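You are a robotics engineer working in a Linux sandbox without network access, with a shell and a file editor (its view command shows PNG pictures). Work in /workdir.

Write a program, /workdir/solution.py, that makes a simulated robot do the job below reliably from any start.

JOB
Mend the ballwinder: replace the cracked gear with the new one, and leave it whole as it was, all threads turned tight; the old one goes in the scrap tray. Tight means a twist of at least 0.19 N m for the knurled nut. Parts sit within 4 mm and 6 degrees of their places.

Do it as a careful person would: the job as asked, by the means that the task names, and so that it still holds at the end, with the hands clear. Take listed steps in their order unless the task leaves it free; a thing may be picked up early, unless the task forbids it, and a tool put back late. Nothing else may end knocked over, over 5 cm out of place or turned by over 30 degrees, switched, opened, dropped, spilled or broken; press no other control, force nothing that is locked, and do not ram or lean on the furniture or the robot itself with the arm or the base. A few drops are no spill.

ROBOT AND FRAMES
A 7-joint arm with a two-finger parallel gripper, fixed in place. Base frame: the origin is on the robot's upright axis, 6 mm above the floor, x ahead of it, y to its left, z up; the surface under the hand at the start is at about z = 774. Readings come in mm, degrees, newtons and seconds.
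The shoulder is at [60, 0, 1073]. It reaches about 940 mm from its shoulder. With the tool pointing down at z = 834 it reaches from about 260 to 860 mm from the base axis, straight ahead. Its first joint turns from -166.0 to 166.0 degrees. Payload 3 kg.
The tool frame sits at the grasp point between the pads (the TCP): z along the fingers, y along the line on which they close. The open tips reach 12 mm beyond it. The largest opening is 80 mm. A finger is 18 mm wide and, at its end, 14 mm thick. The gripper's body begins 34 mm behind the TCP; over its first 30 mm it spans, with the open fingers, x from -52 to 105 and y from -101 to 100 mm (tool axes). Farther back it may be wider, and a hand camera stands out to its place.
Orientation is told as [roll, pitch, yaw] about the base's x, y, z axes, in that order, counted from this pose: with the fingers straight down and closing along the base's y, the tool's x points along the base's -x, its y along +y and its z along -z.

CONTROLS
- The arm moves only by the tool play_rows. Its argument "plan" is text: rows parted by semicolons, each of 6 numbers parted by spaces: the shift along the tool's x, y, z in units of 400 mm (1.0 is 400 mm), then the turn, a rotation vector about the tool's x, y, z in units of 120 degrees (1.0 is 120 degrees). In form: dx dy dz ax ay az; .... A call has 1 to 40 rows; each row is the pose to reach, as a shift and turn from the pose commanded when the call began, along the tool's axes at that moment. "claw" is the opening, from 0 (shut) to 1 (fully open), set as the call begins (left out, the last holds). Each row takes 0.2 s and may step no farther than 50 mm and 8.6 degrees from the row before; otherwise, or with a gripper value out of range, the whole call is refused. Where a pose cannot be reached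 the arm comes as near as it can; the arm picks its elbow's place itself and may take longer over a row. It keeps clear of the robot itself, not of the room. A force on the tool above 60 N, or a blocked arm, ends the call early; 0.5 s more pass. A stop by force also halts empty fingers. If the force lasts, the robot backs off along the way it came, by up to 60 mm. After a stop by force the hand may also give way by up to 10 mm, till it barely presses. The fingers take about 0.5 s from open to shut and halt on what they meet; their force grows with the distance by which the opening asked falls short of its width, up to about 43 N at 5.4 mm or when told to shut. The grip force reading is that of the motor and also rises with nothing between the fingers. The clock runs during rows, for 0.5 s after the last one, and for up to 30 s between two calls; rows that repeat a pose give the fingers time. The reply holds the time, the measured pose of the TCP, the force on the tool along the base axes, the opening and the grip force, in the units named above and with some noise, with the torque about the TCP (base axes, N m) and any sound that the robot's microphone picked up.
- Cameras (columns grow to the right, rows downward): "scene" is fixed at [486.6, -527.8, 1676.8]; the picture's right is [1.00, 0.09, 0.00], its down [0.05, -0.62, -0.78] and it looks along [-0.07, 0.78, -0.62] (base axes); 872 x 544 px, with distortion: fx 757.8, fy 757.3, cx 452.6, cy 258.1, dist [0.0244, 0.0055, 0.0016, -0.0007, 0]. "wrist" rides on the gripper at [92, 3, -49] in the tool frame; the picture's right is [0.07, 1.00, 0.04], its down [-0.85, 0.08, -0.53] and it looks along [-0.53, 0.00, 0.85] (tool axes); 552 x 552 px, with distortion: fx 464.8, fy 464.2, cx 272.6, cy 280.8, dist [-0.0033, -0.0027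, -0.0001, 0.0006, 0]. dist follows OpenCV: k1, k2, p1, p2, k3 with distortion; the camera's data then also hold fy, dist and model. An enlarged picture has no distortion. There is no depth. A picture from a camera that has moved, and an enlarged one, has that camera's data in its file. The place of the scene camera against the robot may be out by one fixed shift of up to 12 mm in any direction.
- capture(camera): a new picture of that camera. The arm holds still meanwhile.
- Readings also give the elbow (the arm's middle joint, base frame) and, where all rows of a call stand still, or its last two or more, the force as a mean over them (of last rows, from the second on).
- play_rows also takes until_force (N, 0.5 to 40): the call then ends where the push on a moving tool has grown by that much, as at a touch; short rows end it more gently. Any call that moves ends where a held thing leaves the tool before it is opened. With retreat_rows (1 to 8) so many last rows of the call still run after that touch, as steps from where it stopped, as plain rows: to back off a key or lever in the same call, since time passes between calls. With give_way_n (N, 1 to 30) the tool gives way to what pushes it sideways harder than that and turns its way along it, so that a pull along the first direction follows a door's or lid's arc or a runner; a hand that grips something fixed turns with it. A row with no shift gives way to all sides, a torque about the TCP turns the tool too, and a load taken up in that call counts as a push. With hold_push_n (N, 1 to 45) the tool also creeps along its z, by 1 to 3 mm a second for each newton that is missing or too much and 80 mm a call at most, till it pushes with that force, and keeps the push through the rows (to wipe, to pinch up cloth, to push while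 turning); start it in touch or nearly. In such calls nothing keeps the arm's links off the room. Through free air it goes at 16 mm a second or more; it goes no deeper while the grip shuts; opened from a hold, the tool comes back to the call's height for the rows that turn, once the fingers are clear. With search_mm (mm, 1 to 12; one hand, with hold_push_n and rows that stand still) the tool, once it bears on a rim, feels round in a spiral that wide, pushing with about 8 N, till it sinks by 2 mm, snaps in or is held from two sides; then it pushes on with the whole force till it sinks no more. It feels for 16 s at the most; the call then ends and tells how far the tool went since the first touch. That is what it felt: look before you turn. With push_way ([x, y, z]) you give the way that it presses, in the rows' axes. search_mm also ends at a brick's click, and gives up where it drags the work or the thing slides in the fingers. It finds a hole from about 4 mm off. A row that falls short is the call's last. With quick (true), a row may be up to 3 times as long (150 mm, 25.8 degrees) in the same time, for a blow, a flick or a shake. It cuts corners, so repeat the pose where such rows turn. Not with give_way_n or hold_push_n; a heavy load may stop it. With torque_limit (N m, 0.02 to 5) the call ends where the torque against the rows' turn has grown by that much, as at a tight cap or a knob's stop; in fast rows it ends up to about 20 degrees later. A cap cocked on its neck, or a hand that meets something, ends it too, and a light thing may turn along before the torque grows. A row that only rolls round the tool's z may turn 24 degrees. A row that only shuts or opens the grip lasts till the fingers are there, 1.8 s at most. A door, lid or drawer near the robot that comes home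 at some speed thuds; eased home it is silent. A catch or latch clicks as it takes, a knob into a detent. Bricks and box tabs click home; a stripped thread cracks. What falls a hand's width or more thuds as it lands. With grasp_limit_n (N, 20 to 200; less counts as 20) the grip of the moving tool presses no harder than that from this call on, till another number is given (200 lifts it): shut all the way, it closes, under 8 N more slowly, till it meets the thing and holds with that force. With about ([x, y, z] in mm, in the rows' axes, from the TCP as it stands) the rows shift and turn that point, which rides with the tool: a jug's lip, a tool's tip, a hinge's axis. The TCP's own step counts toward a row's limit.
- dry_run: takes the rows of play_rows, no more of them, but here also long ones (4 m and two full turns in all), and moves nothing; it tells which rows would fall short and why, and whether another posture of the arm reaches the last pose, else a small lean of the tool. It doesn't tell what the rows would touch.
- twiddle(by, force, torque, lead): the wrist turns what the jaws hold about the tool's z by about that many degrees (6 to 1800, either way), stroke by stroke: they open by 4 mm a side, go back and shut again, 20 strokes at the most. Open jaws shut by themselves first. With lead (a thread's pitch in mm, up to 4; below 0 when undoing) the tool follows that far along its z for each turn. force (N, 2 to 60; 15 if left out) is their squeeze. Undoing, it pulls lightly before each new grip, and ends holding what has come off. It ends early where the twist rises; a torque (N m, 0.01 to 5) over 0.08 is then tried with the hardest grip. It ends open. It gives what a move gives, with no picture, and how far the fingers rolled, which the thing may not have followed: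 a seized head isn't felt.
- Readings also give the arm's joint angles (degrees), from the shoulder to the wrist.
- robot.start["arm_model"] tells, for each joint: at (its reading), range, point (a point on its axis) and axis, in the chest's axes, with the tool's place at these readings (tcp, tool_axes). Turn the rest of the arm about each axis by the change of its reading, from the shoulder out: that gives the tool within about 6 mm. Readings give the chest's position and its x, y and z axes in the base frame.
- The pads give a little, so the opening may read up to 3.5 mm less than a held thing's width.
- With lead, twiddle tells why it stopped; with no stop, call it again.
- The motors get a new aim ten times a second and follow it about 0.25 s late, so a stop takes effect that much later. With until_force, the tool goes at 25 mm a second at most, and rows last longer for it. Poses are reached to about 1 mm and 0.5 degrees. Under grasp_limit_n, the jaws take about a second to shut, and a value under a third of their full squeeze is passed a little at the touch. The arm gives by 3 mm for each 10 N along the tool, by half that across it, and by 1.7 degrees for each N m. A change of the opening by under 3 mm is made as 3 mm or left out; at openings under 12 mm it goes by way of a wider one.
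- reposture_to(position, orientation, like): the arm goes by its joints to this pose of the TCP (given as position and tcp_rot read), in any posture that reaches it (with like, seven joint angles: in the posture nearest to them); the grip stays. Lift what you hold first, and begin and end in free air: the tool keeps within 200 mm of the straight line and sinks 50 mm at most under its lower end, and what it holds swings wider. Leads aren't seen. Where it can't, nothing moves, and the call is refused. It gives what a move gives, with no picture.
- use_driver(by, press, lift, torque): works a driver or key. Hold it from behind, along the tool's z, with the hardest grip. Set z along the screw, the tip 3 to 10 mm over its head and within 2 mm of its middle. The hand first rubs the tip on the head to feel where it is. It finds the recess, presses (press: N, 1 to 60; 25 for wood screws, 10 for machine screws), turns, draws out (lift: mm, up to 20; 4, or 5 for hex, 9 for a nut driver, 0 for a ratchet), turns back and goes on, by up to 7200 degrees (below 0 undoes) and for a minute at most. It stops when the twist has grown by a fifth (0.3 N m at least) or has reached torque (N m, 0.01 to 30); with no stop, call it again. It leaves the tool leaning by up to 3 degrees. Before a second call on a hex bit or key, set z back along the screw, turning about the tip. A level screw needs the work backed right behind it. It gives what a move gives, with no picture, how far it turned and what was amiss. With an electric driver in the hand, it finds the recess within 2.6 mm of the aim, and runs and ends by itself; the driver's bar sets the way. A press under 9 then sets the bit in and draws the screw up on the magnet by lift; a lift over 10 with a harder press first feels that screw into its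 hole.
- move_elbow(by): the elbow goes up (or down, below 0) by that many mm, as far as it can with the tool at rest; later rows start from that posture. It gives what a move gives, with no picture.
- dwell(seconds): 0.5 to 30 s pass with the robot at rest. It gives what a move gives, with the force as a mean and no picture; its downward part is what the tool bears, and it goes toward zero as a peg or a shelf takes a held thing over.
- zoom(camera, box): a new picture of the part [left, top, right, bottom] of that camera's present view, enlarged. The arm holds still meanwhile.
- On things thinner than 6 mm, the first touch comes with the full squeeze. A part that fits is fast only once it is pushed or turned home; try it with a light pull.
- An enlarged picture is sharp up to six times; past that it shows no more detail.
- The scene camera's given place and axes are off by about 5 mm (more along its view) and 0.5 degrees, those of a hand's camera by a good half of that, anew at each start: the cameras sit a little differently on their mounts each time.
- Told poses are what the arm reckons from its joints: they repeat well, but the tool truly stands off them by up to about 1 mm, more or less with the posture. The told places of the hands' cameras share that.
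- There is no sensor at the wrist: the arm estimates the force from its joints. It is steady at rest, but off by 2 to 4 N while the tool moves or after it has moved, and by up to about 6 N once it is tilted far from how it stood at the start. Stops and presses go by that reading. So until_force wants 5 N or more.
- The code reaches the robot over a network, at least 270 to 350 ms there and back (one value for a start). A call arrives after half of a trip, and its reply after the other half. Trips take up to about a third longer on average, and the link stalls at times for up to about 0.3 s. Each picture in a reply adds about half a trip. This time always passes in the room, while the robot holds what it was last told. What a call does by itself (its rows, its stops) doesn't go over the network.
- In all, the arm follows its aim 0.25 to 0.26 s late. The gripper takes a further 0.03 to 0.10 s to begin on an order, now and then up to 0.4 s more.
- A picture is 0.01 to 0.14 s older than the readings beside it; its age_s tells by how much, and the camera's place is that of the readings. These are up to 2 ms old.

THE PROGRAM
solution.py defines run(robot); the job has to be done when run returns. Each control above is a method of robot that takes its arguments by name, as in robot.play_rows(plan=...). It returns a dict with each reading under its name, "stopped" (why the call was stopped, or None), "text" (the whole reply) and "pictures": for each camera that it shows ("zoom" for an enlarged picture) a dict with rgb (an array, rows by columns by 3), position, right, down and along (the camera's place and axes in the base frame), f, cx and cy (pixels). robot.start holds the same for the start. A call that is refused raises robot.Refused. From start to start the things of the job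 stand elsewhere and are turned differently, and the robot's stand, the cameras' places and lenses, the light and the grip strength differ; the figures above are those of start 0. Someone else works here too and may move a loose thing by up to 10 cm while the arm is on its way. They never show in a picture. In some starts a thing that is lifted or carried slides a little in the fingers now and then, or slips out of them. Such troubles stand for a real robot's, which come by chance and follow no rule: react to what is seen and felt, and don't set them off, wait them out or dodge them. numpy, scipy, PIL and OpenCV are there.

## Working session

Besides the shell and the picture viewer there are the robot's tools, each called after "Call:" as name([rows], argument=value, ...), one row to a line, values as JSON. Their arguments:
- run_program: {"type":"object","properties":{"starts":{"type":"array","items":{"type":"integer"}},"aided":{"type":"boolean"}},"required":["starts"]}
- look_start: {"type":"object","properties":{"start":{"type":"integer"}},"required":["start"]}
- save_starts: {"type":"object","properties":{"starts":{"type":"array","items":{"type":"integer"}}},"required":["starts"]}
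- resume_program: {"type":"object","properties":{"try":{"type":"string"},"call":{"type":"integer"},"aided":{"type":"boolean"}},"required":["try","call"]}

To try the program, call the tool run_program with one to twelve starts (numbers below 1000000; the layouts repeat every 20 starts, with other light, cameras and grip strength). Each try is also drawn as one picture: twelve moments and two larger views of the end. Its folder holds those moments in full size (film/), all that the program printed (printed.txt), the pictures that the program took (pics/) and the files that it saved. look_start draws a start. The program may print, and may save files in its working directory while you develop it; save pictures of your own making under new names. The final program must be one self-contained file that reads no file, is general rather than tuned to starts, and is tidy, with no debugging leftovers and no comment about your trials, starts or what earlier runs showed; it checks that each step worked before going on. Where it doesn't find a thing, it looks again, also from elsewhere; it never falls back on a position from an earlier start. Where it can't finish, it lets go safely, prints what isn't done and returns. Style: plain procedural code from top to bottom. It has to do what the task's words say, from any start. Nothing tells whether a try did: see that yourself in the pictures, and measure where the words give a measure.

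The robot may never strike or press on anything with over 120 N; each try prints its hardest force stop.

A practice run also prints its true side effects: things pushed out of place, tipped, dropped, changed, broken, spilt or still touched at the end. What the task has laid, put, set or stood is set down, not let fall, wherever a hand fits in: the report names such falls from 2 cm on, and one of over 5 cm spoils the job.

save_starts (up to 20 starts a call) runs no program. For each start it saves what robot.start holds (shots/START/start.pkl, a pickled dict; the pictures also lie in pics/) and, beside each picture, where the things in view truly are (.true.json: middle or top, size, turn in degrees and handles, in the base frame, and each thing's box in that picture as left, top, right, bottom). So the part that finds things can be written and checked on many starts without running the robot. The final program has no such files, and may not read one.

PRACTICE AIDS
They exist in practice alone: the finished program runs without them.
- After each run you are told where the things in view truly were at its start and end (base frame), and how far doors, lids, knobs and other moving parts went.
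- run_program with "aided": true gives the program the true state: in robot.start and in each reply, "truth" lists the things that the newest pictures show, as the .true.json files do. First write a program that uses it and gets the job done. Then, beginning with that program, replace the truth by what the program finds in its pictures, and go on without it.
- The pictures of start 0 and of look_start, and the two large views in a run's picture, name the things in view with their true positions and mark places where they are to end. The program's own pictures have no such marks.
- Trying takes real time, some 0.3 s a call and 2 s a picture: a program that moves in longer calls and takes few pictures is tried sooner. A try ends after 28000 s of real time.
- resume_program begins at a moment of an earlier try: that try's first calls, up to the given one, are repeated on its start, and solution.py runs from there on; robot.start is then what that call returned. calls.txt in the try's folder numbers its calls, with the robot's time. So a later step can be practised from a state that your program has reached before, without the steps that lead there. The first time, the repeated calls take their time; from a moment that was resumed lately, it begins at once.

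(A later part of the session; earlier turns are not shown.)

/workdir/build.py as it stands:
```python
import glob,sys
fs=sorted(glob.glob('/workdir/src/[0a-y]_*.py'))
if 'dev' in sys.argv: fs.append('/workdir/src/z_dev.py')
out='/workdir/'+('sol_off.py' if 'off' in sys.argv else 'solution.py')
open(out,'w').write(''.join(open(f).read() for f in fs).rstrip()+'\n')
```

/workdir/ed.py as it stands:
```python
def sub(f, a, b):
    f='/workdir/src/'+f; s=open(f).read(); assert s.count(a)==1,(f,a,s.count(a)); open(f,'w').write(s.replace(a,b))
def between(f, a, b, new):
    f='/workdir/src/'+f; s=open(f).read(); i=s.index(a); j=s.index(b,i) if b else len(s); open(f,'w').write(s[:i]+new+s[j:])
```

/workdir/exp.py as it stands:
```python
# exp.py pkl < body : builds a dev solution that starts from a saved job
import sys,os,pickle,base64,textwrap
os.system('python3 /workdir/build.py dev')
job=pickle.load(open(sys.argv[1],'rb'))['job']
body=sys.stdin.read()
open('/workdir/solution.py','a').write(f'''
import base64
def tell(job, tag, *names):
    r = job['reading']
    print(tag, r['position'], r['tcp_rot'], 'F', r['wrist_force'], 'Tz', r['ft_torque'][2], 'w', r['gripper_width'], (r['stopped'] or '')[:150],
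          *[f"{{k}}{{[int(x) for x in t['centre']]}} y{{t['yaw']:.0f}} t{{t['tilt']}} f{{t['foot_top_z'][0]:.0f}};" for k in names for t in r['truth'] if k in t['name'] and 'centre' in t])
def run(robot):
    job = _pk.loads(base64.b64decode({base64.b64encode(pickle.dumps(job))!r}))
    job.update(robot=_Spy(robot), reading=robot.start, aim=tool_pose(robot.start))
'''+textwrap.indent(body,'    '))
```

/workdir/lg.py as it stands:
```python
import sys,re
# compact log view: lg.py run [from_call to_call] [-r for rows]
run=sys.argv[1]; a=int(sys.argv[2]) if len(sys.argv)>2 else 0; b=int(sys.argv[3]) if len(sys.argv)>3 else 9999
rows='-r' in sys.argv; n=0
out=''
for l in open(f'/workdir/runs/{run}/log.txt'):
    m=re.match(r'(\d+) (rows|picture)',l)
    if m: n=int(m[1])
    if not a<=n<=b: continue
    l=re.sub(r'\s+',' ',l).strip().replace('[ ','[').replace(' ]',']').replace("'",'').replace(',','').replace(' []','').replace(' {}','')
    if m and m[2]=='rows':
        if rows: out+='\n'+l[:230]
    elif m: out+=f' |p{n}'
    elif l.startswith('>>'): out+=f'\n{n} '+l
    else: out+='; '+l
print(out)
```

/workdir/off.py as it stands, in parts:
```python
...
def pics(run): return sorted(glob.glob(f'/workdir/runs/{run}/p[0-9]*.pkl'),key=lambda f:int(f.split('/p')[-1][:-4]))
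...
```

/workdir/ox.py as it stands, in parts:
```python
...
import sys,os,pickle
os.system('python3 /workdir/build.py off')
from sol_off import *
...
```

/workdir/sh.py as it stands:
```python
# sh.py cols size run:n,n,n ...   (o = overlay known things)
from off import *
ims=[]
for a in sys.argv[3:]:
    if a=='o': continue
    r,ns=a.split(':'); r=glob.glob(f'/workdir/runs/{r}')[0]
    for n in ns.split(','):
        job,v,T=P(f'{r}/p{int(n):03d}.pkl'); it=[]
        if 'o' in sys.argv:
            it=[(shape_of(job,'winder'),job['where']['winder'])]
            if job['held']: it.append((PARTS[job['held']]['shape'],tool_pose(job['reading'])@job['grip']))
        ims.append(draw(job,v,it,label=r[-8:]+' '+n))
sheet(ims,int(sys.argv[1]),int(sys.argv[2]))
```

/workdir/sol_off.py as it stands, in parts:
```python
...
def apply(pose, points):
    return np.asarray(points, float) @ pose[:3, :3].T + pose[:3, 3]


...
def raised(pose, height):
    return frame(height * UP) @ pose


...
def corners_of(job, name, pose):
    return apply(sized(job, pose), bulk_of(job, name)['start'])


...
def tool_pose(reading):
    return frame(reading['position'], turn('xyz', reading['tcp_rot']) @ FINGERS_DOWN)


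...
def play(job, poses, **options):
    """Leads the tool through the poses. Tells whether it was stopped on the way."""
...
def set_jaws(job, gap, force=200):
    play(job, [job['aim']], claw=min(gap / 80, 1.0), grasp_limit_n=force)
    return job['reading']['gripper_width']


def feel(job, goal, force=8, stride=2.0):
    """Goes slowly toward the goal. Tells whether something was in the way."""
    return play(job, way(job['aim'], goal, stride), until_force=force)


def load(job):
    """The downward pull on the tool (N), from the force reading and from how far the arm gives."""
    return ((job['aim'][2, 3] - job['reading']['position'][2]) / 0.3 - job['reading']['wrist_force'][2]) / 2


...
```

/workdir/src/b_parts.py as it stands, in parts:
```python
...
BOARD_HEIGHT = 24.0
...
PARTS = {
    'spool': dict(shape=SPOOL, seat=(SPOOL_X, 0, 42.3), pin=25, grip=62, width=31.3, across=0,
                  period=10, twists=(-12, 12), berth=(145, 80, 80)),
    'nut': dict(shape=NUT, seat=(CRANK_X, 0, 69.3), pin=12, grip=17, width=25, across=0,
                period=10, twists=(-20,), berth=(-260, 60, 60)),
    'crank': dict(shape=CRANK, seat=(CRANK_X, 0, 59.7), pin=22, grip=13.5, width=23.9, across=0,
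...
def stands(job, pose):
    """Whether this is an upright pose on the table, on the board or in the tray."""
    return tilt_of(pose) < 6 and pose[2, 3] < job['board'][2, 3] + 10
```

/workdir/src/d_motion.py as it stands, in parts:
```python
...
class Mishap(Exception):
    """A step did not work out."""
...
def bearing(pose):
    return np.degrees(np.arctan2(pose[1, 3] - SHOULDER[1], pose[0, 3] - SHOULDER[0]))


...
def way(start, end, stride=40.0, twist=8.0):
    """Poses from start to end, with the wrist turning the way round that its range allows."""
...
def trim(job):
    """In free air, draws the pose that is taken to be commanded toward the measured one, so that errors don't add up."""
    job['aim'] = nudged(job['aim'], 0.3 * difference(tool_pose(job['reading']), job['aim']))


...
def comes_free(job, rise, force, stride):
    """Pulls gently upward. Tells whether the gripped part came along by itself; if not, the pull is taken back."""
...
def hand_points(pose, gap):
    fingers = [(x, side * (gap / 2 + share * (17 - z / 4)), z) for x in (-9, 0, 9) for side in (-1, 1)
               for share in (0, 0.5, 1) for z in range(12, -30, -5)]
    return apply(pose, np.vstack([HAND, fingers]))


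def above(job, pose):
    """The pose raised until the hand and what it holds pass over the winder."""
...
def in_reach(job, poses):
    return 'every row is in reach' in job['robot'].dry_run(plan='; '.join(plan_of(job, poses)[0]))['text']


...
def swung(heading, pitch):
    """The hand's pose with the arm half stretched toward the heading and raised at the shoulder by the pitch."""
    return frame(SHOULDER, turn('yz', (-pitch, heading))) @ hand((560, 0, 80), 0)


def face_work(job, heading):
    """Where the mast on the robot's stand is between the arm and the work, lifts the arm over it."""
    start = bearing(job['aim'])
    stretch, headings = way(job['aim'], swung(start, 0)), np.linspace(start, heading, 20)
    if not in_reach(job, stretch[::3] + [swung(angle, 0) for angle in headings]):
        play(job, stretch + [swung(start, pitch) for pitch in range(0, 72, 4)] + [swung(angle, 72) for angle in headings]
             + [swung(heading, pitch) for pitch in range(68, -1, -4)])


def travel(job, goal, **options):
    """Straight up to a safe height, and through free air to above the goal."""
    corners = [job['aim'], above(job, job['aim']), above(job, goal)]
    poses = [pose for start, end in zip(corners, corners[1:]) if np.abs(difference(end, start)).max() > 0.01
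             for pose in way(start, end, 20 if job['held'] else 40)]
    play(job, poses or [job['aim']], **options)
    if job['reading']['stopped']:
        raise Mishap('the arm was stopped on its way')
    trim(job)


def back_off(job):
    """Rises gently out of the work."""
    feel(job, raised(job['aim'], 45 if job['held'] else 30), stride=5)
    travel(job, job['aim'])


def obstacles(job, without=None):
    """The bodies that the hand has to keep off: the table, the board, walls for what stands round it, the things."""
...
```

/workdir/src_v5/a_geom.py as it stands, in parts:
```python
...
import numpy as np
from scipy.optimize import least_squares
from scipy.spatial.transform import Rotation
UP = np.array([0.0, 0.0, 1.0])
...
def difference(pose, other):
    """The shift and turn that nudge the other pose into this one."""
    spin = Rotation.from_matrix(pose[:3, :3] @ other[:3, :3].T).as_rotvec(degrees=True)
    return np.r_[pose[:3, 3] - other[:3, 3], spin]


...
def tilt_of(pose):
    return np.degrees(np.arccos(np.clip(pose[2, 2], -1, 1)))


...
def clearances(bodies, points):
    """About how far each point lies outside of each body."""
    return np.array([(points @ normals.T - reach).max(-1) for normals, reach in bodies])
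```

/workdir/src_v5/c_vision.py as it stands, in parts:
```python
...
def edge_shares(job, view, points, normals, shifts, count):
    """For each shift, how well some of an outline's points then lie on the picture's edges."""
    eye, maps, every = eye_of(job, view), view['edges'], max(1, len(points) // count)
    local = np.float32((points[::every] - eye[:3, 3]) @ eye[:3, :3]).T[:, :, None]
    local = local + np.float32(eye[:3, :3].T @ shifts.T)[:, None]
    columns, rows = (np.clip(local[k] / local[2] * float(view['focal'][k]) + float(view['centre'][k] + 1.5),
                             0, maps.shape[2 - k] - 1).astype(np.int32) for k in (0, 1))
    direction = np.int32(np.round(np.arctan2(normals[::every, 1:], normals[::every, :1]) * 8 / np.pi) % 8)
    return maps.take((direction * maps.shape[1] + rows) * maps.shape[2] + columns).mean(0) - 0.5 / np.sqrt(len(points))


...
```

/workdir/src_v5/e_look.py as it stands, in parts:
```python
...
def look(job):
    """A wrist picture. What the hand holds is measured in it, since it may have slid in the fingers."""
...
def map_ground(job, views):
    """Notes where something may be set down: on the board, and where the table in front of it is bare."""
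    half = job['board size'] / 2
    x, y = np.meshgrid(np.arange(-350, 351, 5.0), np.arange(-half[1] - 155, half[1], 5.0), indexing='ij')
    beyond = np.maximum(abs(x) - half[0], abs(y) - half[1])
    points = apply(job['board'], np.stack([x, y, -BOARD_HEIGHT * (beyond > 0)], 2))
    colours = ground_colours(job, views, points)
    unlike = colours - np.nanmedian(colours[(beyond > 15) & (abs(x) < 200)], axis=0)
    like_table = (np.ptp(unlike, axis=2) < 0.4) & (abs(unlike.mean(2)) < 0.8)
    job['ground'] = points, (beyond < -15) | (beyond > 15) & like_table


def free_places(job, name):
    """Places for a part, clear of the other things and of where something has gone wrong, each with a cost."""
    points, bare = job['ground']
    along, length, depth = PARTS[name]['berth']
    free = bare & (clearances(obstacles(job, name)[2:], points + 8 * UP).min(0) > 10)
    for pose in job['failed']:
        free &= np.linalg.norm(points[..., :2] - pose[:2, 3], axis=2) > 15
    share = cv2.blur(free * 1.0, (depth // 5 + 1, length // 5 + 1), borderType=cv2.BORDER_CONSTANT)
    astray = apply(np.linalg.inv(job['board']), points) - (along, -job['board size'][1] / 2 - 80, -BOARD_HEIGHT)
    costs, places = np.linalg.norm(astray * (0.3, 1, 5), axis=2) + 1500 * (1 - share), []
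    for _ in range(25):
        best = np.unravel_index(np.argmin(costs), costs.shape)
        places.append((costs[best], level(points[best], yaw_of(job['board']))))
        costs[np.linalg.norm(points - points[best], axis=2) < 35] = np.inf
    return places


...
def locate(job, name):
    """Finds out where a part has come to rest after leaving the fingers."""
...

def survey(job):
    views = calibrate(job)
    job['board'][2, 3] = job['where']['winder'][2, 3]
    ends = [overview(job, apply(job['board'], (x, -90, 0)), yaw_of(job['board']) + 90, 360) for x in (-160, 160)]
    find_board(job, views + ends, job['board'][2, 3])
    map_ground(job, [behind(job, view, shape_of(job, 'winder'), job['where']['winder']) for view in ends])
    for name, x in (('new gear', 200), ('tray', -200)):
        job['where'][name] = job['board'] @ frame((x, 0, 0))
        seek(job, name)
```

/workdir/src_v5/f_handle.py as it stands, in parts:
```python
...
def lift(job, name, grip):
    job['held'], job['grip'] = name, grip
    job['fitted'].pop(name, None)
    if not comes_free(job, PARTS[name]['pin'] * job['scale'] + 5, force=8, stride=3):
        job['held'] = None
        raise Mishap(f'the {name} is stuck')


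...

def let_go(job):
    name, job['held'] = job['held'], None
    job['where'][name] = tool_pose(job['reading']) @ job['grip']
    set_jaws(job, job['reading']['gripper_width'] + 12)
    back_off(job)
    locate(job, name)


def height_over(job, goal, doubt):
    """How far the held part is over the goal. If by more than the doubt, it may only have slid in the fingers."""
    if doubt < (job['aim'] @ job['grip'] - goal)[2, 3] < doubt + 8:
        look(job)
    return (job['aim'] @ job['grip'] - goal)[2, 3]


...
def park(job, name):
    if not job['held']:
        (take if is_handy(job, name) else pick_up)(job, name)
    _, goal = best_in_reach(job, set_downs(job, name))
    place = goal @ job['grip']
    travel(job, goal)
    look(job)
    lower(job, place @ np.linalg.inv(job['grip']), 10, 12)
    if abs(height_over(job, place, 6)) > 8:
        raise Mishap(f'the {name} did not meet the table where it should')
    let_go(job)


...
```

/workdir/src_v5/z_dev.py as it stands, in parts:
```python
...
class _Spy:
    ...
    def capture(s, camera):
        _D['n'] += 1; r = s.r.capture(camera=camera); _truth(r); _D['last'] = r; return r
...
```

```bash
cd /workdir && python3 - <<'E'
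from ed import *
between('d_motion.py','def face_work(job, heading):','def travel(job','''def clear_mast(job):
    """If the arm is caught behind the camera mast of its own stand, swings it up and over to the front."""
    if in_reach(job, [swung(heading, 0) for heading in np.linspace(bearing(job['aim']), 60, 12)]):
        return
    for heading, pitch in ((160, 0), (160, 80), (60, 80), (60, 40), (60, 0)):
        try:
            job['reading'] = job['robot'].reposture_to(
                position=swung(heading, pitch)[:3, 3].tolist(), orientation=[0, -pitch, heading],
                like=[heading, -pitch, 0, 105, 0, 75, 0])
        except job['robot'].Refused as refusal:
            print(f'Trouble: a way over the mast was refused: {refusal}.')
        job['aim'] = tool_pose(job['reading'])


''')
sub('e_look.py','''def survey(job):
''','''def survey(job):
    clear_mast(job)
''')
E
cat ed.py; python3 lg.py 036_start21 100 175 | cut -c1-400; python3 lg.py 036_start20 | cut -c1-150 | tail -42
```

```text
def sub(f, a, b):
    f='/workdir/src/'+f; s=open(f).read(); assert s.count(a)==1,(f,a,s.count(a)); open(f,'w').write(s.replace(a,b))
def between(f, a, b, new):
    f='/workdir/src/'+f; s=open(f).read(); i=s.index(a); j=s.index(b,i) if b else len(s); open(f,'w').write(s[:i]+new+s[j:])
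 |p101; lower 0.5; height_over 0.5; feel False short by 0.0
105 >> locate nut |p107; match 0.75 [-0.3 0.3 0.2 0.2]
107 >> park crank
107 >> take crank |p110; match 0.73 [-0.3 0.3 -0.1 0.2]; pose_on_pin crank (0.67 -0.1 array([0.4 0.2 1.5 -1.1 -8.  -0.1])); lower 0.0; feel False short by 0.0; load 1.3 |p117; lower 1.7; height_over 1.7; feel False short by 0.0
121 >> locate crank |p123; match 0.12 [-0.9 0.3 -0. -4.]
123 >> seek crank |p125 |p127 |p129 |p131; scan crank (False 0.22 (tilt 5 90 err array([12.8 5.  9.3]))); scan crank (True 0.74 (tilt 90 90 err array([-1.3 -0.  -0.1]))); !! the crank has fallen over; feel False short by 0.0
134 >> locate crank
134 >> seek crank |p137 |p139 |p141 |p143; scan crank (False 0.23 (tilt 8 90 err array([14.2 -0.5 9.]))); scan crank (True 0.72 (tilt 90 90 err array([-1.3 -0.2 -0.3])))
143 >> park crank
143 >> pick_up crank; dry 144 would fall short: row 11 12 (row 11: joint 2 7 at its end; dry 145 would fall short: row 10 11 (row 10: joint 2 7 at its end; dry 146 would fall short: row 10 11 (row 10: the arm would meet the; dry 147 would fall short: row 10 11 (row 10: joint 2 7 at its end; dry 148 would fall short: row 10 11 (row 10: the arm would meet the; dry 149 would fall short: row 10 11 (ro
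164 >> locate crank
164 >> seek crank |p166 |p168 |p170 |p172; scan crank (False 0.7 (tilt 1 0 err array([-0.8 0.5 0.2]))); scan crank (True 0.7 (tilt 1 0 err array([-0.8 0.5 0.2])))
172 >> park cover
172 >> take cover |p174; match 0.69 [0.1 0.5 -0.1 -0.1]
38 >> park spool
38 >> take spool |p40; match 0.62 [0.3 -0.4 -0. 0.]; lower 0.0; feel False short by 0.0; load 1.0 |p47; lower -1.1; height_over -1.1; feel False short
51 >> locate spool |p53; match 0.77 [-0. 0. 0.8 -0.8]
53 >> park nut
53 >> take nut |p56; match 0.61 [-0.3 0.5 -0.5 -0.1]; lower 0.0
59 >> unscrew; load 7.2; load 7.6; load 7.0; load 6.3; load 7.0; load 5.2; load 6.1; load 6.4; load 5.3; load 7.0; load 3.9; load 5.9; load 6.8; load 
112 >> locate nut |p114; match 0.77 [0.1 -0.2 0. -0.1]
114 >> park crank
114 >> take crank |p117; match 0.66 [-0.3 1. 0.1 -0.1]; pose_on_pin crank (0.63 -0.2 array([1.  -0.2 1.4 -0.5 -8.1 0.])); lower 0.0; feel False short 
128 >> locate crank |p130; match 0.45 [-2.3 1. -0. 0.2]
130 >> seek crank |p132 |p134 |p136 |p138; scan crank (False 0.71 (tilt 0 0 err array([0.1 0.6 0.4]))); scan crank (True 0.71 (tilt 0 0 err array([0.1
141 >> park cover
141 >> take cover |p143; match 0.57 [0.4 -0.1 -0.2 -0.1]; lower 0.0; feel False short by 0.0; load 0.2 |p150; lower 8.5 |p152; height_over 7.3; feel F
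155 >> locate cover |p157; match 0.37 [-1. 0.1 -0.2 -1.]
157 >> seek cover |p159 |p161 |p163 |p165; scan cover (False 0.88 (tilt 4 4 err array([-0.6 0.1 0.1]))); scan cover (True 0.88 (tilt 4 4 err array([-0
166 >> scrap old gear
166 >> take old gear |p168; match 0.75 [-0.4 -0.7 0.3 0.2]; lower 0.0; feel False short by 0.0; load 0.4 |p174; match 0.74 [1.2 2.1 0.3 0.3]; lower 0.
178 >> locate old gear |p180; match 0.7 [0.4 -0.3 0.1 -0.5] |p182; match 0.7 [0.1 -0.1 0. -0.2]
182 >> mount new gear
182 >> take new gear |p184; match 0.69 [-0. -0.2 0. 0.2]; lower 0.0; feel False short by 0.0; load 0.5 |p190; match 0.76 [-0. -0.1 0.1 0.]
190 >> slip_on new gear; lower 0.9; height_over 0.9; feel False short by 0.0
194 >> locate new gear |p196; match 0.77 [0.1 -0. -0.1 -0.]; match 0.76 [0. -0. -0.1 -0.]; pose_on_pin new gear (0.81 0.5 array([-0.3 0.1 0.5 0.1 -0.1
196 >> mount cover
196 >> take cover |p198; match 0.46 [-2.1 1.8 -0.3 -0.7]
198 >> seek cover |p200 |p202 |p204 |p206; scan cover (False 0.87 (tilt 4 4 err array([-0.7 0.2 0.2]))); scan cover (True 0.87 (tilt 4 4 err array([-0
213 >> slip_on cover; lower -0.0; height_over -0.0; feel False short by 0.0
218 >> locate cover |p220; match 0.51 [-0.9 0.4 -0.2 -0.]; match 0.21 [0.8 0.6 -0.1 -0.3]; pose_on_pin cover (0.72 -0.1 array([0.2 0.  -0.1 0.1 0.2 0.
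220 >> mount spool
220 >> take spool |p222; match 0.8 [0. 0.1 0.3 0.6]; lower 0.0; feel False short by 0.0; load 1.7 |p228; match 0.58 [-0. -0. 0.2 0.1]
228 >> slip_on spool; lower 21.0; height_over 21.0; lower 8.1 |p232; height_over 8.1; lower 0.2; height_over 0.2; feel False short by 0.0
237 >> locate spool |p239; match 0.67 [0.4 -0.4 -0.2 0.]; match 0.49 [0.3 -0.3 -0.1 -0.]; pose_on_pin spool (0.78 -0.0 array([-0.  -0.  0.  0.  0.1 0.
239 >> mount crank
239 >> take crank |p241; match 0.53 [-0.4 0.5 0. 0.2]; lower 0.0; feel False short by 0.0; load 0.1 |p247; match 0.61 [-0.4 0.3 0.2 -0.]
247 >> slip_on crank; lower 0.3; height_over 0.3; feel False short by 0.0
252 >> locate crank |p254; match 0.66 [-0.1 0.1 0. -0.]; match 0.61 [-0.1 0. 0. -0.]; pose_on_pin crank (0.64 -0.1 array([1.1 0.4 1.3 -0.  -7.3 -0.3])
254 >> mount nut
254 >> take nut |p256; match 0.67 [-0.2 0.2 -0.1 -0.5]; lower 0.0; feel False short by 0.0; load 1.2 |p262; match 0.66 [-0.3 0. 0. 0.]
262 >> slip_on nut; lower 5.7; height_over 5.7
263 >> start_nut; feel True short by -6.0; feel True short by -6.0; feel False short by 0.0
270 >> locate nut |p272; match 0.45 [0.1 0.5 0.1 -0.1]; match 0.49 [0.1 0.5 0.1 -0.]; pose_on_pin nut (0.66 5.6 array([0.7 0.2 5.6 0.1 0.4 -0.]))
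272 >> screw_on; lower 0.0; feel False short by 0.0
417 >> locate nut |p419; match 0.58 [-1.2 -0.1 -0.2 -1.8]; match 0.51 [-1.3 -0.1 -0.2 -1.7]; pose_on_pin nut (0.64 -0.4 array([0.3 0.  -0.3 0.  0.4 0.
```

```bash
cd /workdir && python3 lg.py 036_start21 115 123 -r | cut -c1-220; python3 lg.py 036_start20 121 128 -r | cut -c1-200;  python3 lg.py 036_start20 149 155 -r | cut -c1-200; python3 sh.py 3 430 036_start21:117,123,125 036_start20:130,150,159
```

```text
116 rows 11 t 301.7 [260.6 255.3 924.0] [-0.1 4.9 -19.2] F [0.8 0.6 -0.1] Tz -0.07 w 24.8 |p117
118 rows 35 {until_force: 8.0} t 309.4 [260.7 255.5 801.2] [0.2 4.9 -19.2] F [0.0 1.8 0.3] Tz 0.05 w 24.8 ["stopped in row 30: the force on the tool changed by as much as was asked; the commanded pose now lies on the row
119 rows 1 {claw: 0.46 grasp_limit_n: 200.0} t 310.5 [260.8 255.6 801.2] [0.2 4.9 -19.2] F [0.0 1.9 0.3] Tz 0.04 w 36.8 [mean force: [-0.04 1.89 0.27]]
120 rows 6 {until_force: 8.0} t 312.6 [261.0 256.1 831.6] [0.3 4.9 -19.1] F [0.4 1.5 0.2] Tz -0.13 w 36.8; feel False short by 0.0
121 rows 3 t 314.0 [260.4 255.9 922.6] [0.1 4.9 -19.2] F [-0.1 2.2 -1.0] Tz -0.02 w 36.8
121 >> locate crank
122 rows 2 {claw: 1.0} t 315.5 [261.1 255.9 922.4] [0.0 0.2 -19.2] F [0.6 2.2 -0.5] Tz 0.08 w 79.7 [heard: thud] |p123; match 0.12 [-0.9 0.3 -0. -4.]
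123 >> seek crank

121 rows 9 {until_force: 8.0} t 316.0 [500.5 449.6 899.4] [0.1 0.0 -51.8] F [1.5 -1.7 -1.2] Tz -0.25 w 23.9; feel False short by 0.0; load -0.5
123 rows 10 t 319.7 [395.2 322.3 911.7] [0.2 5.1 -13.7] F [2.2 -0.2 -0.4] Tz -0.06 w 23.9 |p124
125 rows 35 {until_force: 8.0} t 327.4 [395.9 323.0 790.3] [0.2 5.2 -13.8] F [0.8 -0.7 0.9] Tz -0.05 w 23.9 ["stopped in row 31: the force on the tool changed by as much as was asked; the commanded po
126 rows 1 {claw: 0.45 grasp_limit_n: 200.0} t 328.7 [395.9 323.0 790.3] [0.2 5.2 -13.8] F [0.6 -0.6 0.4] Tz -0.03 w 35.9 [mean force: [0.8 -0.68 0.42]]
127 rows 6 {until_force: 8.0} t 330.8 [395.5 322.5 819.8] [0.2 5.2 -13.8] F [1.2 -2.8 -1.1] Tz -0.26 w 35.9; feel False short by 0.0
128 rows 3 t 332.3 [394.9 322.7 909.8] [-0.1 5.0 -13.8] F [0.3 2.2 0.6] Tz -0.12 w 35.9
128 >> locate crank

149 rows 10 t 403.7 [436.4 259.0 913.1] [0.0 -0.1 46.1] F [1.8 1.6 -0.4] Tz -0.09 w 10.5 |p150
151 rows 35 {until_force: 8.0} t 410.9 [437.7 259.2 799.9] [0.1 -0.2 46.2] F [1.1 0.0 0.4] Tz -0.2 w 10.5 ["stopped in row 28: the force on the tool changed by as much as was asked; the commanded pose
153 rows 1 {claw: 0.28 grasp_limit_n: 200.0} t 412.9 [437.7 259.2 799.9] [0.1 -0.2 46.2] F [0.8 -0.4 0.6] Tz -0.21 w 22.5 [mean force: [0.74 -0.31 0.47]]
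154 rows 6 {until_force: 8.0} t 415.0 [437.3 259.2 830.1] [0.1 -0.2 46.2] F [1.3 -1.7 -0.3] Tz -0.28 w 22.5; feel False short by 0.0
155 rows 2 t 416.4 [437.1 258.7 908.5] [0.1 -0.3 46.2] F [1.4 0.3 -3.1] Tz -0.13 w 22.5
155 >> locate cover
```

View /workdir/v/a.png

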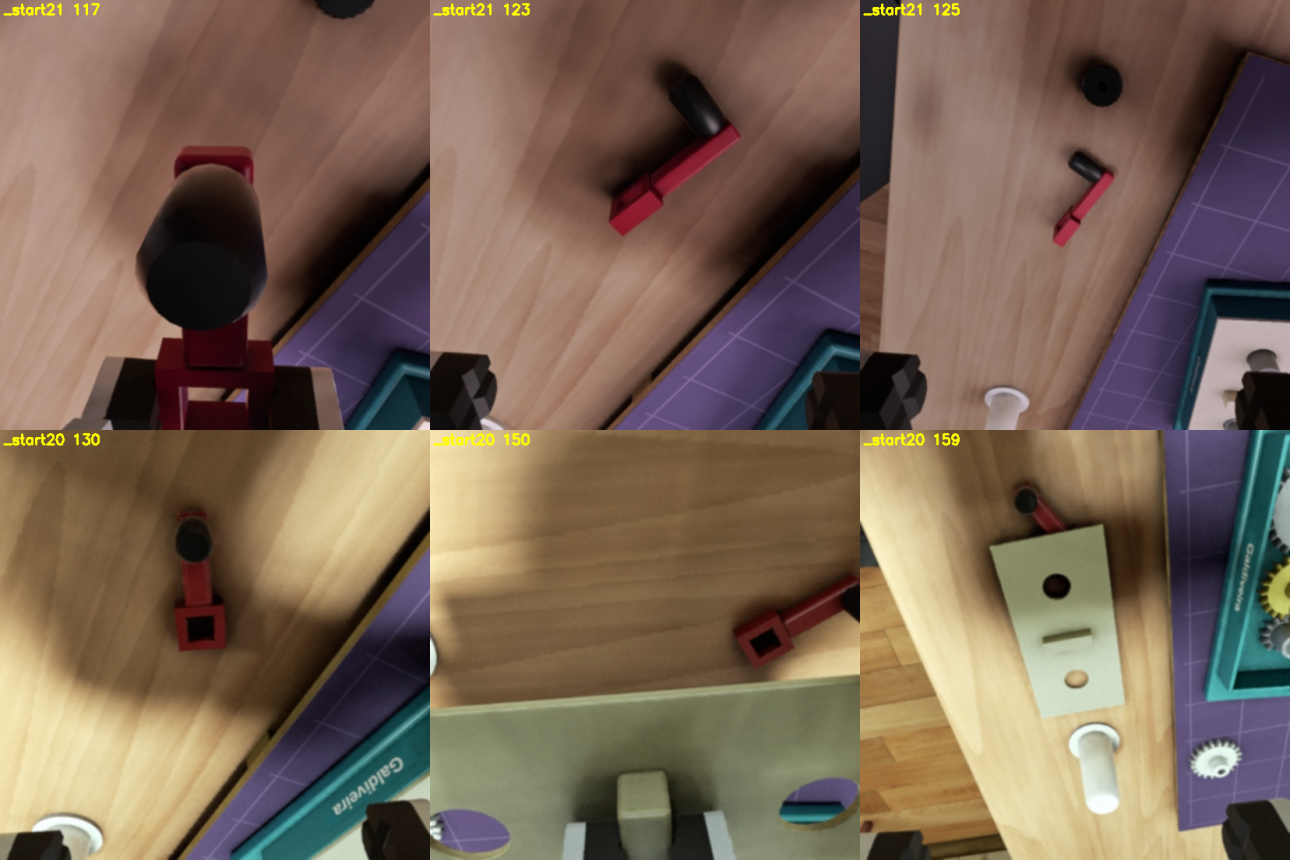

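```bash
cd /workdir && cat > gm.py <<'E'
# gm.py run:pic ... : ground maps
import sys,os,pickle,glob
os.system('python3 /workdir/build.py off')
from sol_off import *
ims=[]
for a in sys.argv[1:]:
    fs=sorted(glob.glob(f'/workdir/runs/{a}/p*.pkl'))
    for f in fs:
        job=pickle.load(open(f,'rb'))['job']
        if job['held']=='old gear': break
    if 'ground' not in job: continue
    pts,bare=job['ground']; im=cv2.resize((bare.T[::-1]*120+60).astype(np.uint8),None,fx=3,fy=3,interpolation=0); im=cv2.cvtColor(im,cv2.COLOR_GRAY2BGR)
    inv=np.linalg.inv(job['board']); o=apply(inv,pts[0,-1])
    for n,p in job['where'].items():
        c=apply(inv,corners_of(job,n,p)); px=np.int32((c[:,:2]-o[:2])*[.6,-.6]); cv2.polylines(im,[cv2.convexHull(px)],True,(0,0,255),1)
    im=cv2.copyMakeBorder(im,0,250-im.shape[0],0,5,0); cv2.putText(im,a,(5,15),0,.5,(0,255,255)); ims.append(im)
while len(ims)%3: ims.append(ims[0]*0)
cv2.imwrite('/workdir/v/a.png',np.vstack([np.hstack(ims[k:k+3]) for k in range(0,len(ims),3)]))
E
python3 gm.py 036_start{20,21,22,25,27,31} 026_start{8,10,3}; python3 exp.py runs/036_start21/p117.pkl <<'E'
def t(tag): tell(job, tag, 'crank')
play(job, [job['aim']]); t('a')
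job['held'] = None
set_jaws(job, job['reading']['gripper_width'] + 12); t('open')
feel(job, raised(job['aim'], 30), stride=5); t('up')
travel(job, job['aim']); t('top')
robot.capture(camera='wrist')
travel(job, job['aim'], claw=1.0); t('wide')
E
```

```text
(no output)
```

Call:
resume_program(try="036_start21", call=118, aided=true)

```text
start 21: the program ran to its end; ended at 317 s after 6 calls; force stops 0; side effects: none; picture: runs/043_start21/film.png
truly, at the start (base frame, mm): ballwinder base middle [491.0, 291.0, 852.0], turned -34.0 degrees; large gear middle [439.0, 326.0, 853.0], turned -34.0 degrees; new gear middle [577.0, 78.0, 821.0], turned 115.0 degrees; gear cover middle [481.0, 298.0, 857.0], turned -34.0 degrees; winding spool middle [522.0, 269.0, 894.0], turned -34.0 degrees; crank middle [420.0, 339.0, 890.0], turned 146.0 degrees; knurled nut middle [439.0, 326.0, 890.0], turned -34.0 degrees; scrap top [374.0, 484.0, 814.0], turned 130.0 degrees; purple project board middle [505.0, 253.0, 798.0], turned -49.0 degrees
truly, at the end (base frame, mm): ballwinder base middle [490.0, 291.0, 852.0], turned -34.0 degrees; large gear middle [439.0, 325.0, 853.0], turned -34.0 degrees; small gear middle [522.0, 270.0, 852.0], turned -34.0 degrees; gear cover middle [480.0, 298.0, 857.0], turned -34.0 degrees; winding spool middle [450.0, 17.0, 827.0], turned -60.0 degrees; crank middle [257.0, 229.0, 798.0], turned -172.0 degrees; knurled nut middle [187.0, 325.0, 795.0], turned -18.0 degrees; scrap top [375.0, 484.0, 814.0], turned 130.0 degrees; purple project board middle [505.0, 253.0, 798.0], turned -49.0 degrees; scrap tray middle [375.0, 484.0, 820.0], turned 130.0 degrees; iron heat dial middle [394.0, 660.0,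 865.0], turned to 0.0 degrees (shut 0.0, open 270.0); iron middle [383.0, 651.0, 862.0], turned 38.0 degrees
truly, parts that move: iron heat dial turns from 0 (shut) to 270 (open) degrees: 0 at the start, 0 to 0 on the way, 0 at the end; starch bottle trigger turns from 0 (shut) to 20 (open) degrees: -0 at the start, -0 to -0 on the way, -0 at the end
a [260.9, 255.5, 801.6] [0.2, 4.9, -19.2] F [0.0, 1.9, 0.3] Tz 0.04 w 24.8  crank[238, 264, 807] y161 t3 f787;
open [260.9, 255.5, 801.6] [0.2, 4.9, -19.2] F [-0.1, 1.9, 0.3] Tz 0.04 w 36.8  crank[237, 259, 808] y160 t4 f787;
up [260.9, 256.0, 831.1] [0.3, 4.9, -19.1] F [0.2, 2.2, 0.0] Tz -0.09 w 36.8  crank[237, 259, 837] y160 t3 f817;
top [261.3, 255.7, 923.0] [0.0, 5.0, -19.3] F [0.3, 2.7, -0.8] Tz -0.02 w 36.8  crank[237, 259, 929] y159 t4 f908;
wide [260.9, 255.6, 923.0] [-0.1, 5.0, -19.3] F [0.4, 2.6, -0.5] Tz 0.04 w 79.7  crank[257, 229, 798] y-172 t90 f780;
```

View /workdir/v/a.png

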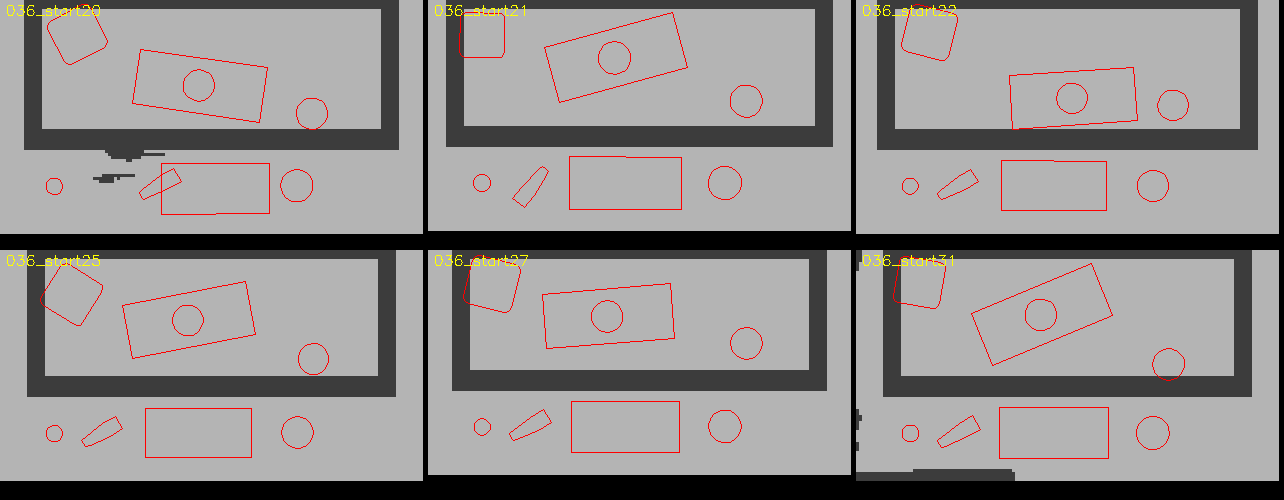

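```bash
cd /workdir && python3 exp.py runs/036_start21/p117.pkl <<'E'
def t(tag): tell(job, tag, 'crank')
job['held'] = None
set_jaws(job, job['reading']['gripper_width'] + 12); t('open')
for g in (44, 56, 80):
    set_jaws(job, g); t('open')
feel(job, raised(job['aim'], 30), stride=5); t('up')
E
python3 lg.py 036_start20 0 38 | cut -c1-300; python3 sh.py 2 550 036_start20:20,22
```

```text
 |p1 |p2 |p4 |p6 |p8 |p10 |p12 |p14; feel True short by 13.6 |p19 |p21
21 >> seek new gear |p23 |p25 |p27 |p29; scan new gear (False 0.6 (tilt 0 0 err array([-0.4 0.4 0.6]))); scan new gear (True 0.61 (tilt 0 0 err array([-0.4 0.4 0.6])))
29 >> seek tray |p32 |p34 |p36 |p38; scan tray (False 0.86 (tilt 0 0 err array([-1.7 -0.2 -0.2])))
38 >> park spool
38 >> take spoolTraceback (most recent call last):
  File "/workdir/sh.py", line 8, in <module>
    job,v,T=P(f'{r}/p{int(n):03d}.pkl'); it=[]
            ~^^^^^^^^^^^^^^^^^^^^^^^^^^
  File "/workdir/off.py", line 10, in P
    d=pickle.load(open(f,'rb')); pic=dict(d['pic']); pic['rgb']=cv2.imdecode(pic['rgb'],1)
                  ~~~~^^^^^^^^
FileNotFoundError: [Errno 2] No such file or directory: '/workdir/runs/036_start20/p020.pkl'
```

Call:
resume_program(try="036_start21", call=118, aided=true)

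```text
start 21: the program ran to its end; ended at 317 s after 5 calls; force stops 0; side effects: none; picture: runs/044_start21/film.png
truly, at the start (base frame, mm): ballwinder base middle [491.0, 291.0, 852.0], turned -34.0 degrees; large gear middle [439.0, 326.0, 853.0], turned -34.0 degrees; new gear middle [577.0, 78.0, 821.0], turned 115.0 degrees; gear cover middle [481.0, 298.0, 857.0], turned -34.0 degrees; winding spool middle [522.0, 269.0, 894.0], turned -34.0 degrees; crank middle [420.0, 339.0, 890.0], turned 146.0 degrees; knurled nut middle [439.0, 326.0, 890.0], turned -34.0 degrees; scrap top [374.0, 484.0, 814.0], turned 130.0 degrees; purple project board middle [505.0, 253.0, 798.0], turned -49.0 degrees
truly, at the end (base frame, mm): ballwinder base middle [490.0, 291.0, 852.0], turned -34.0 degrees; large gear middle [439.0, 325.0, 853.0], turned -34.0 degrees; small gear middle [522.0, 270.0, 852.0], turned -34.0 degrees; gear cover middle [480.0, 298.0, 857.0], turned -34.0 degrees; crank middle [235.0, 250.0, 805.0], turned 159.0 degrees; knurled nut middle [187.0, 325.0, 795.0], turned -18.0 degrees; scrap top [375.0, 484.0, 814.0], turned 130.0 degrees; purple project board middle [505.0, 253.0, 798.0], turned -49.0 degrees; scrap tray middle [375.0, 484.0, 820.0], turned 130.0 degrees; iron middle [383.0, 651.0, 862.0], turned 38.0 degrees; iron heat dial middle [394.0, 660.0, 865.0], turned to 0.0 degrees (shut 0.0, open 270.0)
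truly, parts that move: iron heat dial turns from 0 (shut) to 270 (open) degrees: 0 at the start, 0 to 0 on the way, 0 at the end
open [260.8, 255.5, 801.5] [0.2, 4.9, -19.2] F [0.0, 1.9, 0.3] Tz 0.04 w 36.8  crank[236, 259, 808] y160 t4 f787;
open [260.9, 255.5, 801.5] [0.2, 5.4, -19.2] F [0.4, 1.8, 0.6] Tz 0.01 w 43.8  crank[236, 256, 808] y159 t3 f787;
open [261.0, 255.5, 801.5] [0.2, 5.4, -19.2] F [0.4, 1.9, 0.7] Tz 0.0 w 55.8  crank[235, 250, 805] y159 t0 f786;
open [260.9, 255.5, 801.6] [0.2, 4.9, -19.2] F [0.5, 1.8, 0.5] Tz 0.01 w 79.8  crank[235, 250, 805] y159 t0 f786;
up [260.9, 255.8, 831.0] [0.3, 4.9, -19.1] F [-0.4, 2.0, -1.4] Tz -0.28 w 79.8  crank[235, 250, 805] y159 t0 f786;
```

View /workdir/v/a.png

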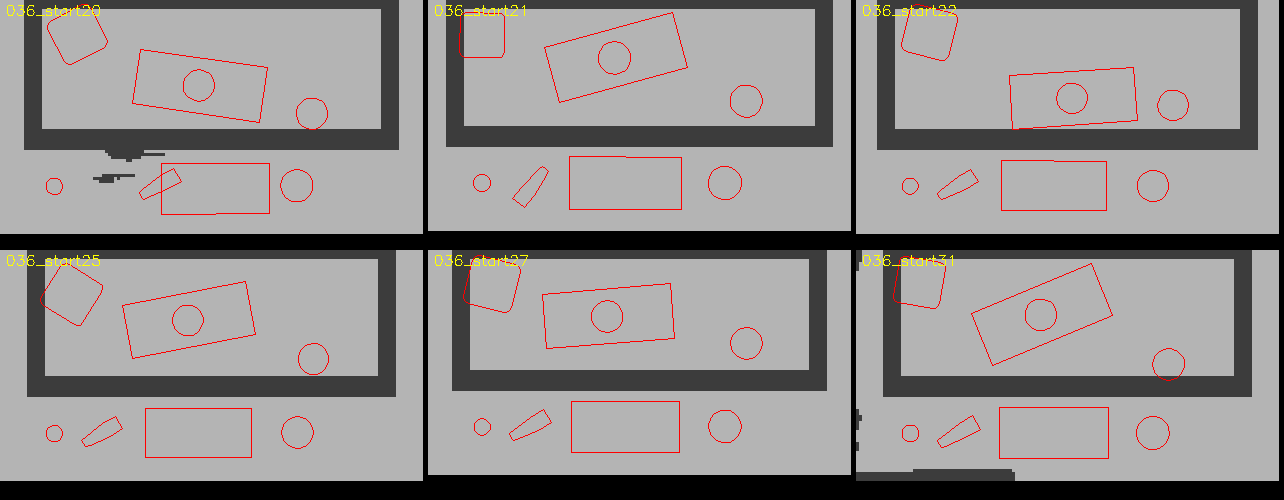

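```bash
cd /workdir && python3 sh.py 2 500 036_start20:19,21; cat off.py | head -30
```

```text
import os; os.system('python3 /workdir/build.py off')
from sol_off import *
import sol_off as S
import pickle,time,glob,json,sys
np.set_printoptions(suppress=True,linewidth=200,legacy='1.25')
class Cam:
    def __init__(s,pic): s.pic=pic
    def capture(s,camera): return dict(pictures={camera:s.pic})
def P(f):
    d=pickle.load(open(f,'rb')); pic=dict(d['pic']); pic['rgb']=cv2.imdecode(pic['rgb'],1)
    job=dict(d['job'],robot=Cam(pic))
    return job,take_picture(job,d['camera']),{t['name']:t for t in d['truth'] or []}
def pics(run): return sorted(glob.glob(f'/workdir/runs/{run}/p[0-9]*.pkl'),key=lambda f:int(f.split('/p')[-1][:-4]))
def draw(job,v,items,scale=1,label=None):
    im=cv2.resize(v['image'].clip(0,255).astype(np.uint8)[...,::-1],None,fx=scale,fy=scale,interpolation=cv2.INTER_CUBIC)
    for k,(sh,pose) in enumerate(items):
        pts,_=outline(job,v,sh,pose)
        for u in project(job,v,apply(sized(job,pose),pts)):
            u=(u+.5)*scale-.5
            cv2.circle(im,(int(round(u[0])),int(round(u[1]))),1,[(0,0,255),(0,255,0),(255,0,255),(0,255,255)][k%4],-1)
    if label: cv2.putText(im,label,(4,18),0,0.6,(0,255,255),2)
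    return im
def sheet(ims,cols,size=None,out='/workdir/v/a.png'):
    if size: ims=[cv2.resize(i,(size,size*ims[0].shape[0]//ims[0].shape[1]),interpolation=cv2.INTER_AREA) for i in ims]
    ims=list(ims)+[np.zeros_like(ims[0])]*(-len(ims)%cols)
    cv2.imwrite(out,np.vstack([np.hstack(ims[k:k+cols]) for k in range(0,len(ims),cols)]))
```

View /workdir/v/a.png

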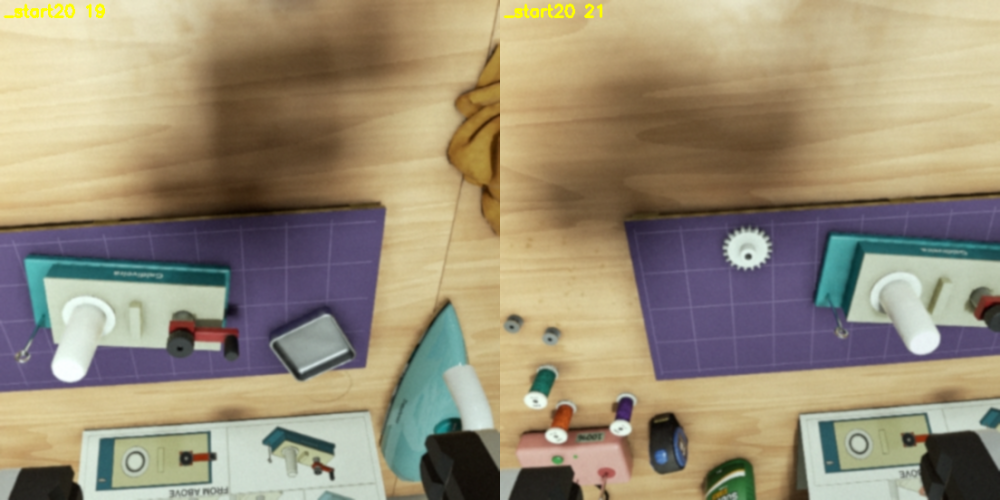

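```bash
cd /workdir && python3 - <<'E'
from ed import *
sub('a_geom.py','''from scipy.optimize''','''from scipy.ndimage import maximum_filter1d
from scipy.optimize''')
open('/workdir/src/a_geom.py','a').write('''

def headroom(bodies, points, margin):
    """How far the points can sink until one of them is only the margin away from a body."""
    room = np.inf
    for normals, reach in bodies:
        slope = np.where(abs(normals[:, 2]) < 1e-9, 1e-9, normals[:, 2])
        cuts = (points @ normals.T - reach - margin) / slope
        top, bottom = cuts[:, slope > 0].max(1), cuts[:, slope < 0].min(1)
        room = top[top < bottom].min(initial=room)
    return room
''')
between('d_motion.py','def travel(job','def back_off','''def low_way(job, goal, hover):
    """Poses that take the held part to over the goal, no higher than needed, so that it cannot fall far."""
    corners, bodies = corners_of(job, job['held'], job['grip']), obstacles(job, job['held'])
    part = list(itertools.product(*np.linspace(corners.min(0), corners.max(0), 10).T))
    points = np.vstack([part, hand_points(np.eye(4), job['reading']['gripper_width'])])
    poses = [job['aim']] + way(job['aim'], goal, 15, 6)
    heights = maximum_filter1d([pose[2, 3] - headroom(bodies, apply(pose, points), 16) for pose in poses], 3)
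    heights = np.minimum(heights, [above(job, raised(pose, -500))[2, 3] for pose in poses])
    heights = np.r_[job['aim'][2, 3], heights, above(job, goal)[2, 3] if hover else heights[-1]]
    heights = np.minimum(np.maximum.accumulate(heights), np.maximum.accumulate(heights[::-1])[::-1])
    return [raised(pose, height - pose[2, 3]) for pose, height in zip([poses[0], *poses, goal], heights)]


def travel(job, goal, hover=True, **options):
    """Through free air to above the goal. Unless it is to hover there, a hand with a part in it ends low."""
    if job['held'] and min(tilt_of(job['aim']), tilt_of(goal)) > 165:
        corners = low_way(job, goal, hover)
    else:
        corners = [job['aim'], above(job, job['aim']), above(job, goal)]
    poses = [pose for start, end in zip(corners, corners[1:]) if np.abs(difference(end, start)).max() > 0.01
             for pose in way(start, end, 20 if job['held'] else 40)]
    play(job, poses or [job['aim']], **options)
    if job['reading']['stopped']:
        raise Mishap('the arm was stopped on its way')
    trim(job)


''')
sub('f_handle.py','''    travel(job, goal)
    look(job)''','''    travel(job, goal, hover=False)
    look(job)''')
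sub('f_handle.py','''    if not comes_free(job, PARTS[name]['pin'] * job['scale'] + 5, force=8, stride=3):''','''    rise = 15 if stands(job, job['where'][name]) else PARTS[name]['pin'] * job['scale'] + 5
    if not comes_free(job, rise, force=8, stride=3):''')
between('f_handle.py','def let_go','def height_over','''def let_go(job):
    """Opens a little and then, lest the part cling to a pad, as far as there is room."""
    name, job['held'] = job['held'], None
    job['where'][name] = tool_pose(job['reading']) @ job['grip']
    bodies, gap = obstacles(job, name), set_jaws(job, job['reading']['gripper_width'] + 12)
    while gap < 80 and clearances(bodies, hand_points(raised(job['aim'], 4), gap + 10)).min() > 3:
        gap += 10
    set_jaws(job, gap)
    back_off(job)
    locate(job, name)


''')
sub('e_look.py',"(abs(unlike.mean(2)) < 0.8)","(abs(unlike.mean(2) + 0.3) < 1.1)")
between('e_look.py',"    free = bare & (clear","    for _ in range(25)",'''    taken = clearances(obstacles(job, name)[2:], points + 8 * UP).min(0) < 10
    for pose in job['failed']:
        bare = bare & (np.linalg.norm(points[..., :2] - pose[:2, 3], axis=2) > 15)
    unfit = 15000 - cv2.blur(15000.0 - np.maximum(1500 * ~bare, 15000 * taken), (depth // 5 + 1, length // 5 + 1),
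                             borderType=cv2.BORDER_CONSTANT)
    astray = apply(np.linalg.inv(job['board']), points) - (along, -job['board size'][1] / 2 - 80, -BOARD_HEIGHT)
    costs, places = np.linalg.norm(astray * (0.3, 1, 5), axis=2) + unfit, []
''')
sub('c_vision.py',"local[k] / local[2] * float","local[k] / depth * float")
sub('c_vision.py',"    columns, rows = (np.clip","    depth = np.maximum(local[2], 1)\n    columns, rows = (np.clip")
E
python3 - <<'E'
from off import *
for run in ('036_start20','036_start25'):
    prev=None
    for f in pics(run):
        job=pickle.load(open(f,'rb'))['job']
        n=job['held']
        if n and prev and not prev['held']:
            goal=job['aim']; j=dict(job,aim=raised(job['where'][n]@np.linalg.inv(job['grip']),15 if stands(job,job['where'][n]) else PARTS[n]['pin']+5))
            t=time.time(); w=low_way(j,goal,n not in prev['fitted'] or n=='old gear')
            print(f[-7:-4],n,round(time.time()-t,2),[int((p@job['grip'])[2,3]-job['board'][2,3]+24) for p in w])
        prev=job
E
```

```text
047 spool 0.08 [96, 105, 105, 105, 105, 105, 84, 81, 81, 81, 52, 52, 40, 40, 16, 16, 16]
108 nut 0.18 [109, 121, 121, 121, 121, 121, 121, 120, 110, 99, 80, 80, 80, 80, 78, 78, 78, 78, 78, 76, 73, 52, 42, 40, 40, 35, 35, 20, 16, 16, 16, 16, 16, 16]
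124 crank 0.08 [111, 127, 127, 127, 127, 120, 88, 88, 81, 75, 75, 75, 40, 37, 37]
150 cover 0.08 [109, 121, 121, 121, 121, 119, 119, 85, 76, 76, 51, 47, 47, 34, 34]
174 old gear 0.09 [68, 119, 119, 120, 120, 120, 120, 120, 120, 120, 120, 120, 120, 120, 120, 120, 120, 120, 122]
190 new gear 0.07 [39, 67, 67, 67, 67, 93, 122, 122, 122, 122, 122, 122, 122, 122, 122, 122, 122, 122]
213 cover 0.1 [20, 34, 47, 47, 47, 52, 77, 77, 83, 107, 119, 121, 121, 121, 121, 121, 121]
228 spool 0.07 [14, 16, 16, 39, 40, 40, 52, 52, 80, 80, 80, 86, 105, 105, 122, 122, 122, 122, 122]
247 crank 0.09 [14, 33, 33, 51, 72, 72, 72, 79, 79, 80, 87, 118, 118, 120, 120, 120, 120, 162]
262 nut 0.12 [14, 16, 16, 16, 30, 35, 40, 40, 40, 40, 40, 40, 71, 81, 91, 110, 122, 123, 123, 123, 123, 123, 162]
046 spool 0.1 [95, 104, 104, 104, 104, 104, 84, 80, 80, 80, 40, 40, 40, 40, 40, 40, 40, 16, 16, 16]
104 nut 0.17 [108, 118, 120, 120, 120, 120, 120, 120, 120, 120, 120, 104, 98, 80, 77, 77, 77, 77, 77, 77, 76, 76, 73, 71, 46, 35, 35, 20, 16, 16, 16, 16, 16, 16]
120 crank 0.08 [110, 126, 126, 126, 126, 107, 88, 88, 80, 65, 48, 48, 40, 24, 24]
135 cover 0.09 [109, 120, 120, 120, 118, 118, 118, 76, 76, 76, 39, 39, 39, 39, 15, 15]
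149 old gear 0.08 [69, 119, 119, 119, 119, 119, 119, 119, 119, 119, 119, 119, 119, 119, 119, 119, 121]
165 new gear 0.07 [39, 40, 40, 40, 53, 53, 53, 77, 77, 77, 90, 105, 105, 105, 105, 105, 105, 105, 121]
179 cover 0.1 [15, 15, 39, 39, 39, 39, 39, 77, 77, 77, 118, 118, 118, 120, 120, 120, 120, 120]
212 spool 0.07 [16, 40, 40, 40, 40, 40, 40, 40, 52, 80, 80, 80, 86, 104, 104, 104, 104, 104, 120]
227 crank 0.09 [17, 17, 17, 38, 39, 40, 40, 73, 78, 80, 80, 80, 105, 118, 118, 118, 118, 118, 160]
242 nut 0.11 [15, 16, 16, 16, 30, 39, 40, 40, 40, 40, 58, 62, 80, 104, 124, 126, 127, 127, 127, 127, 127, 160]
```

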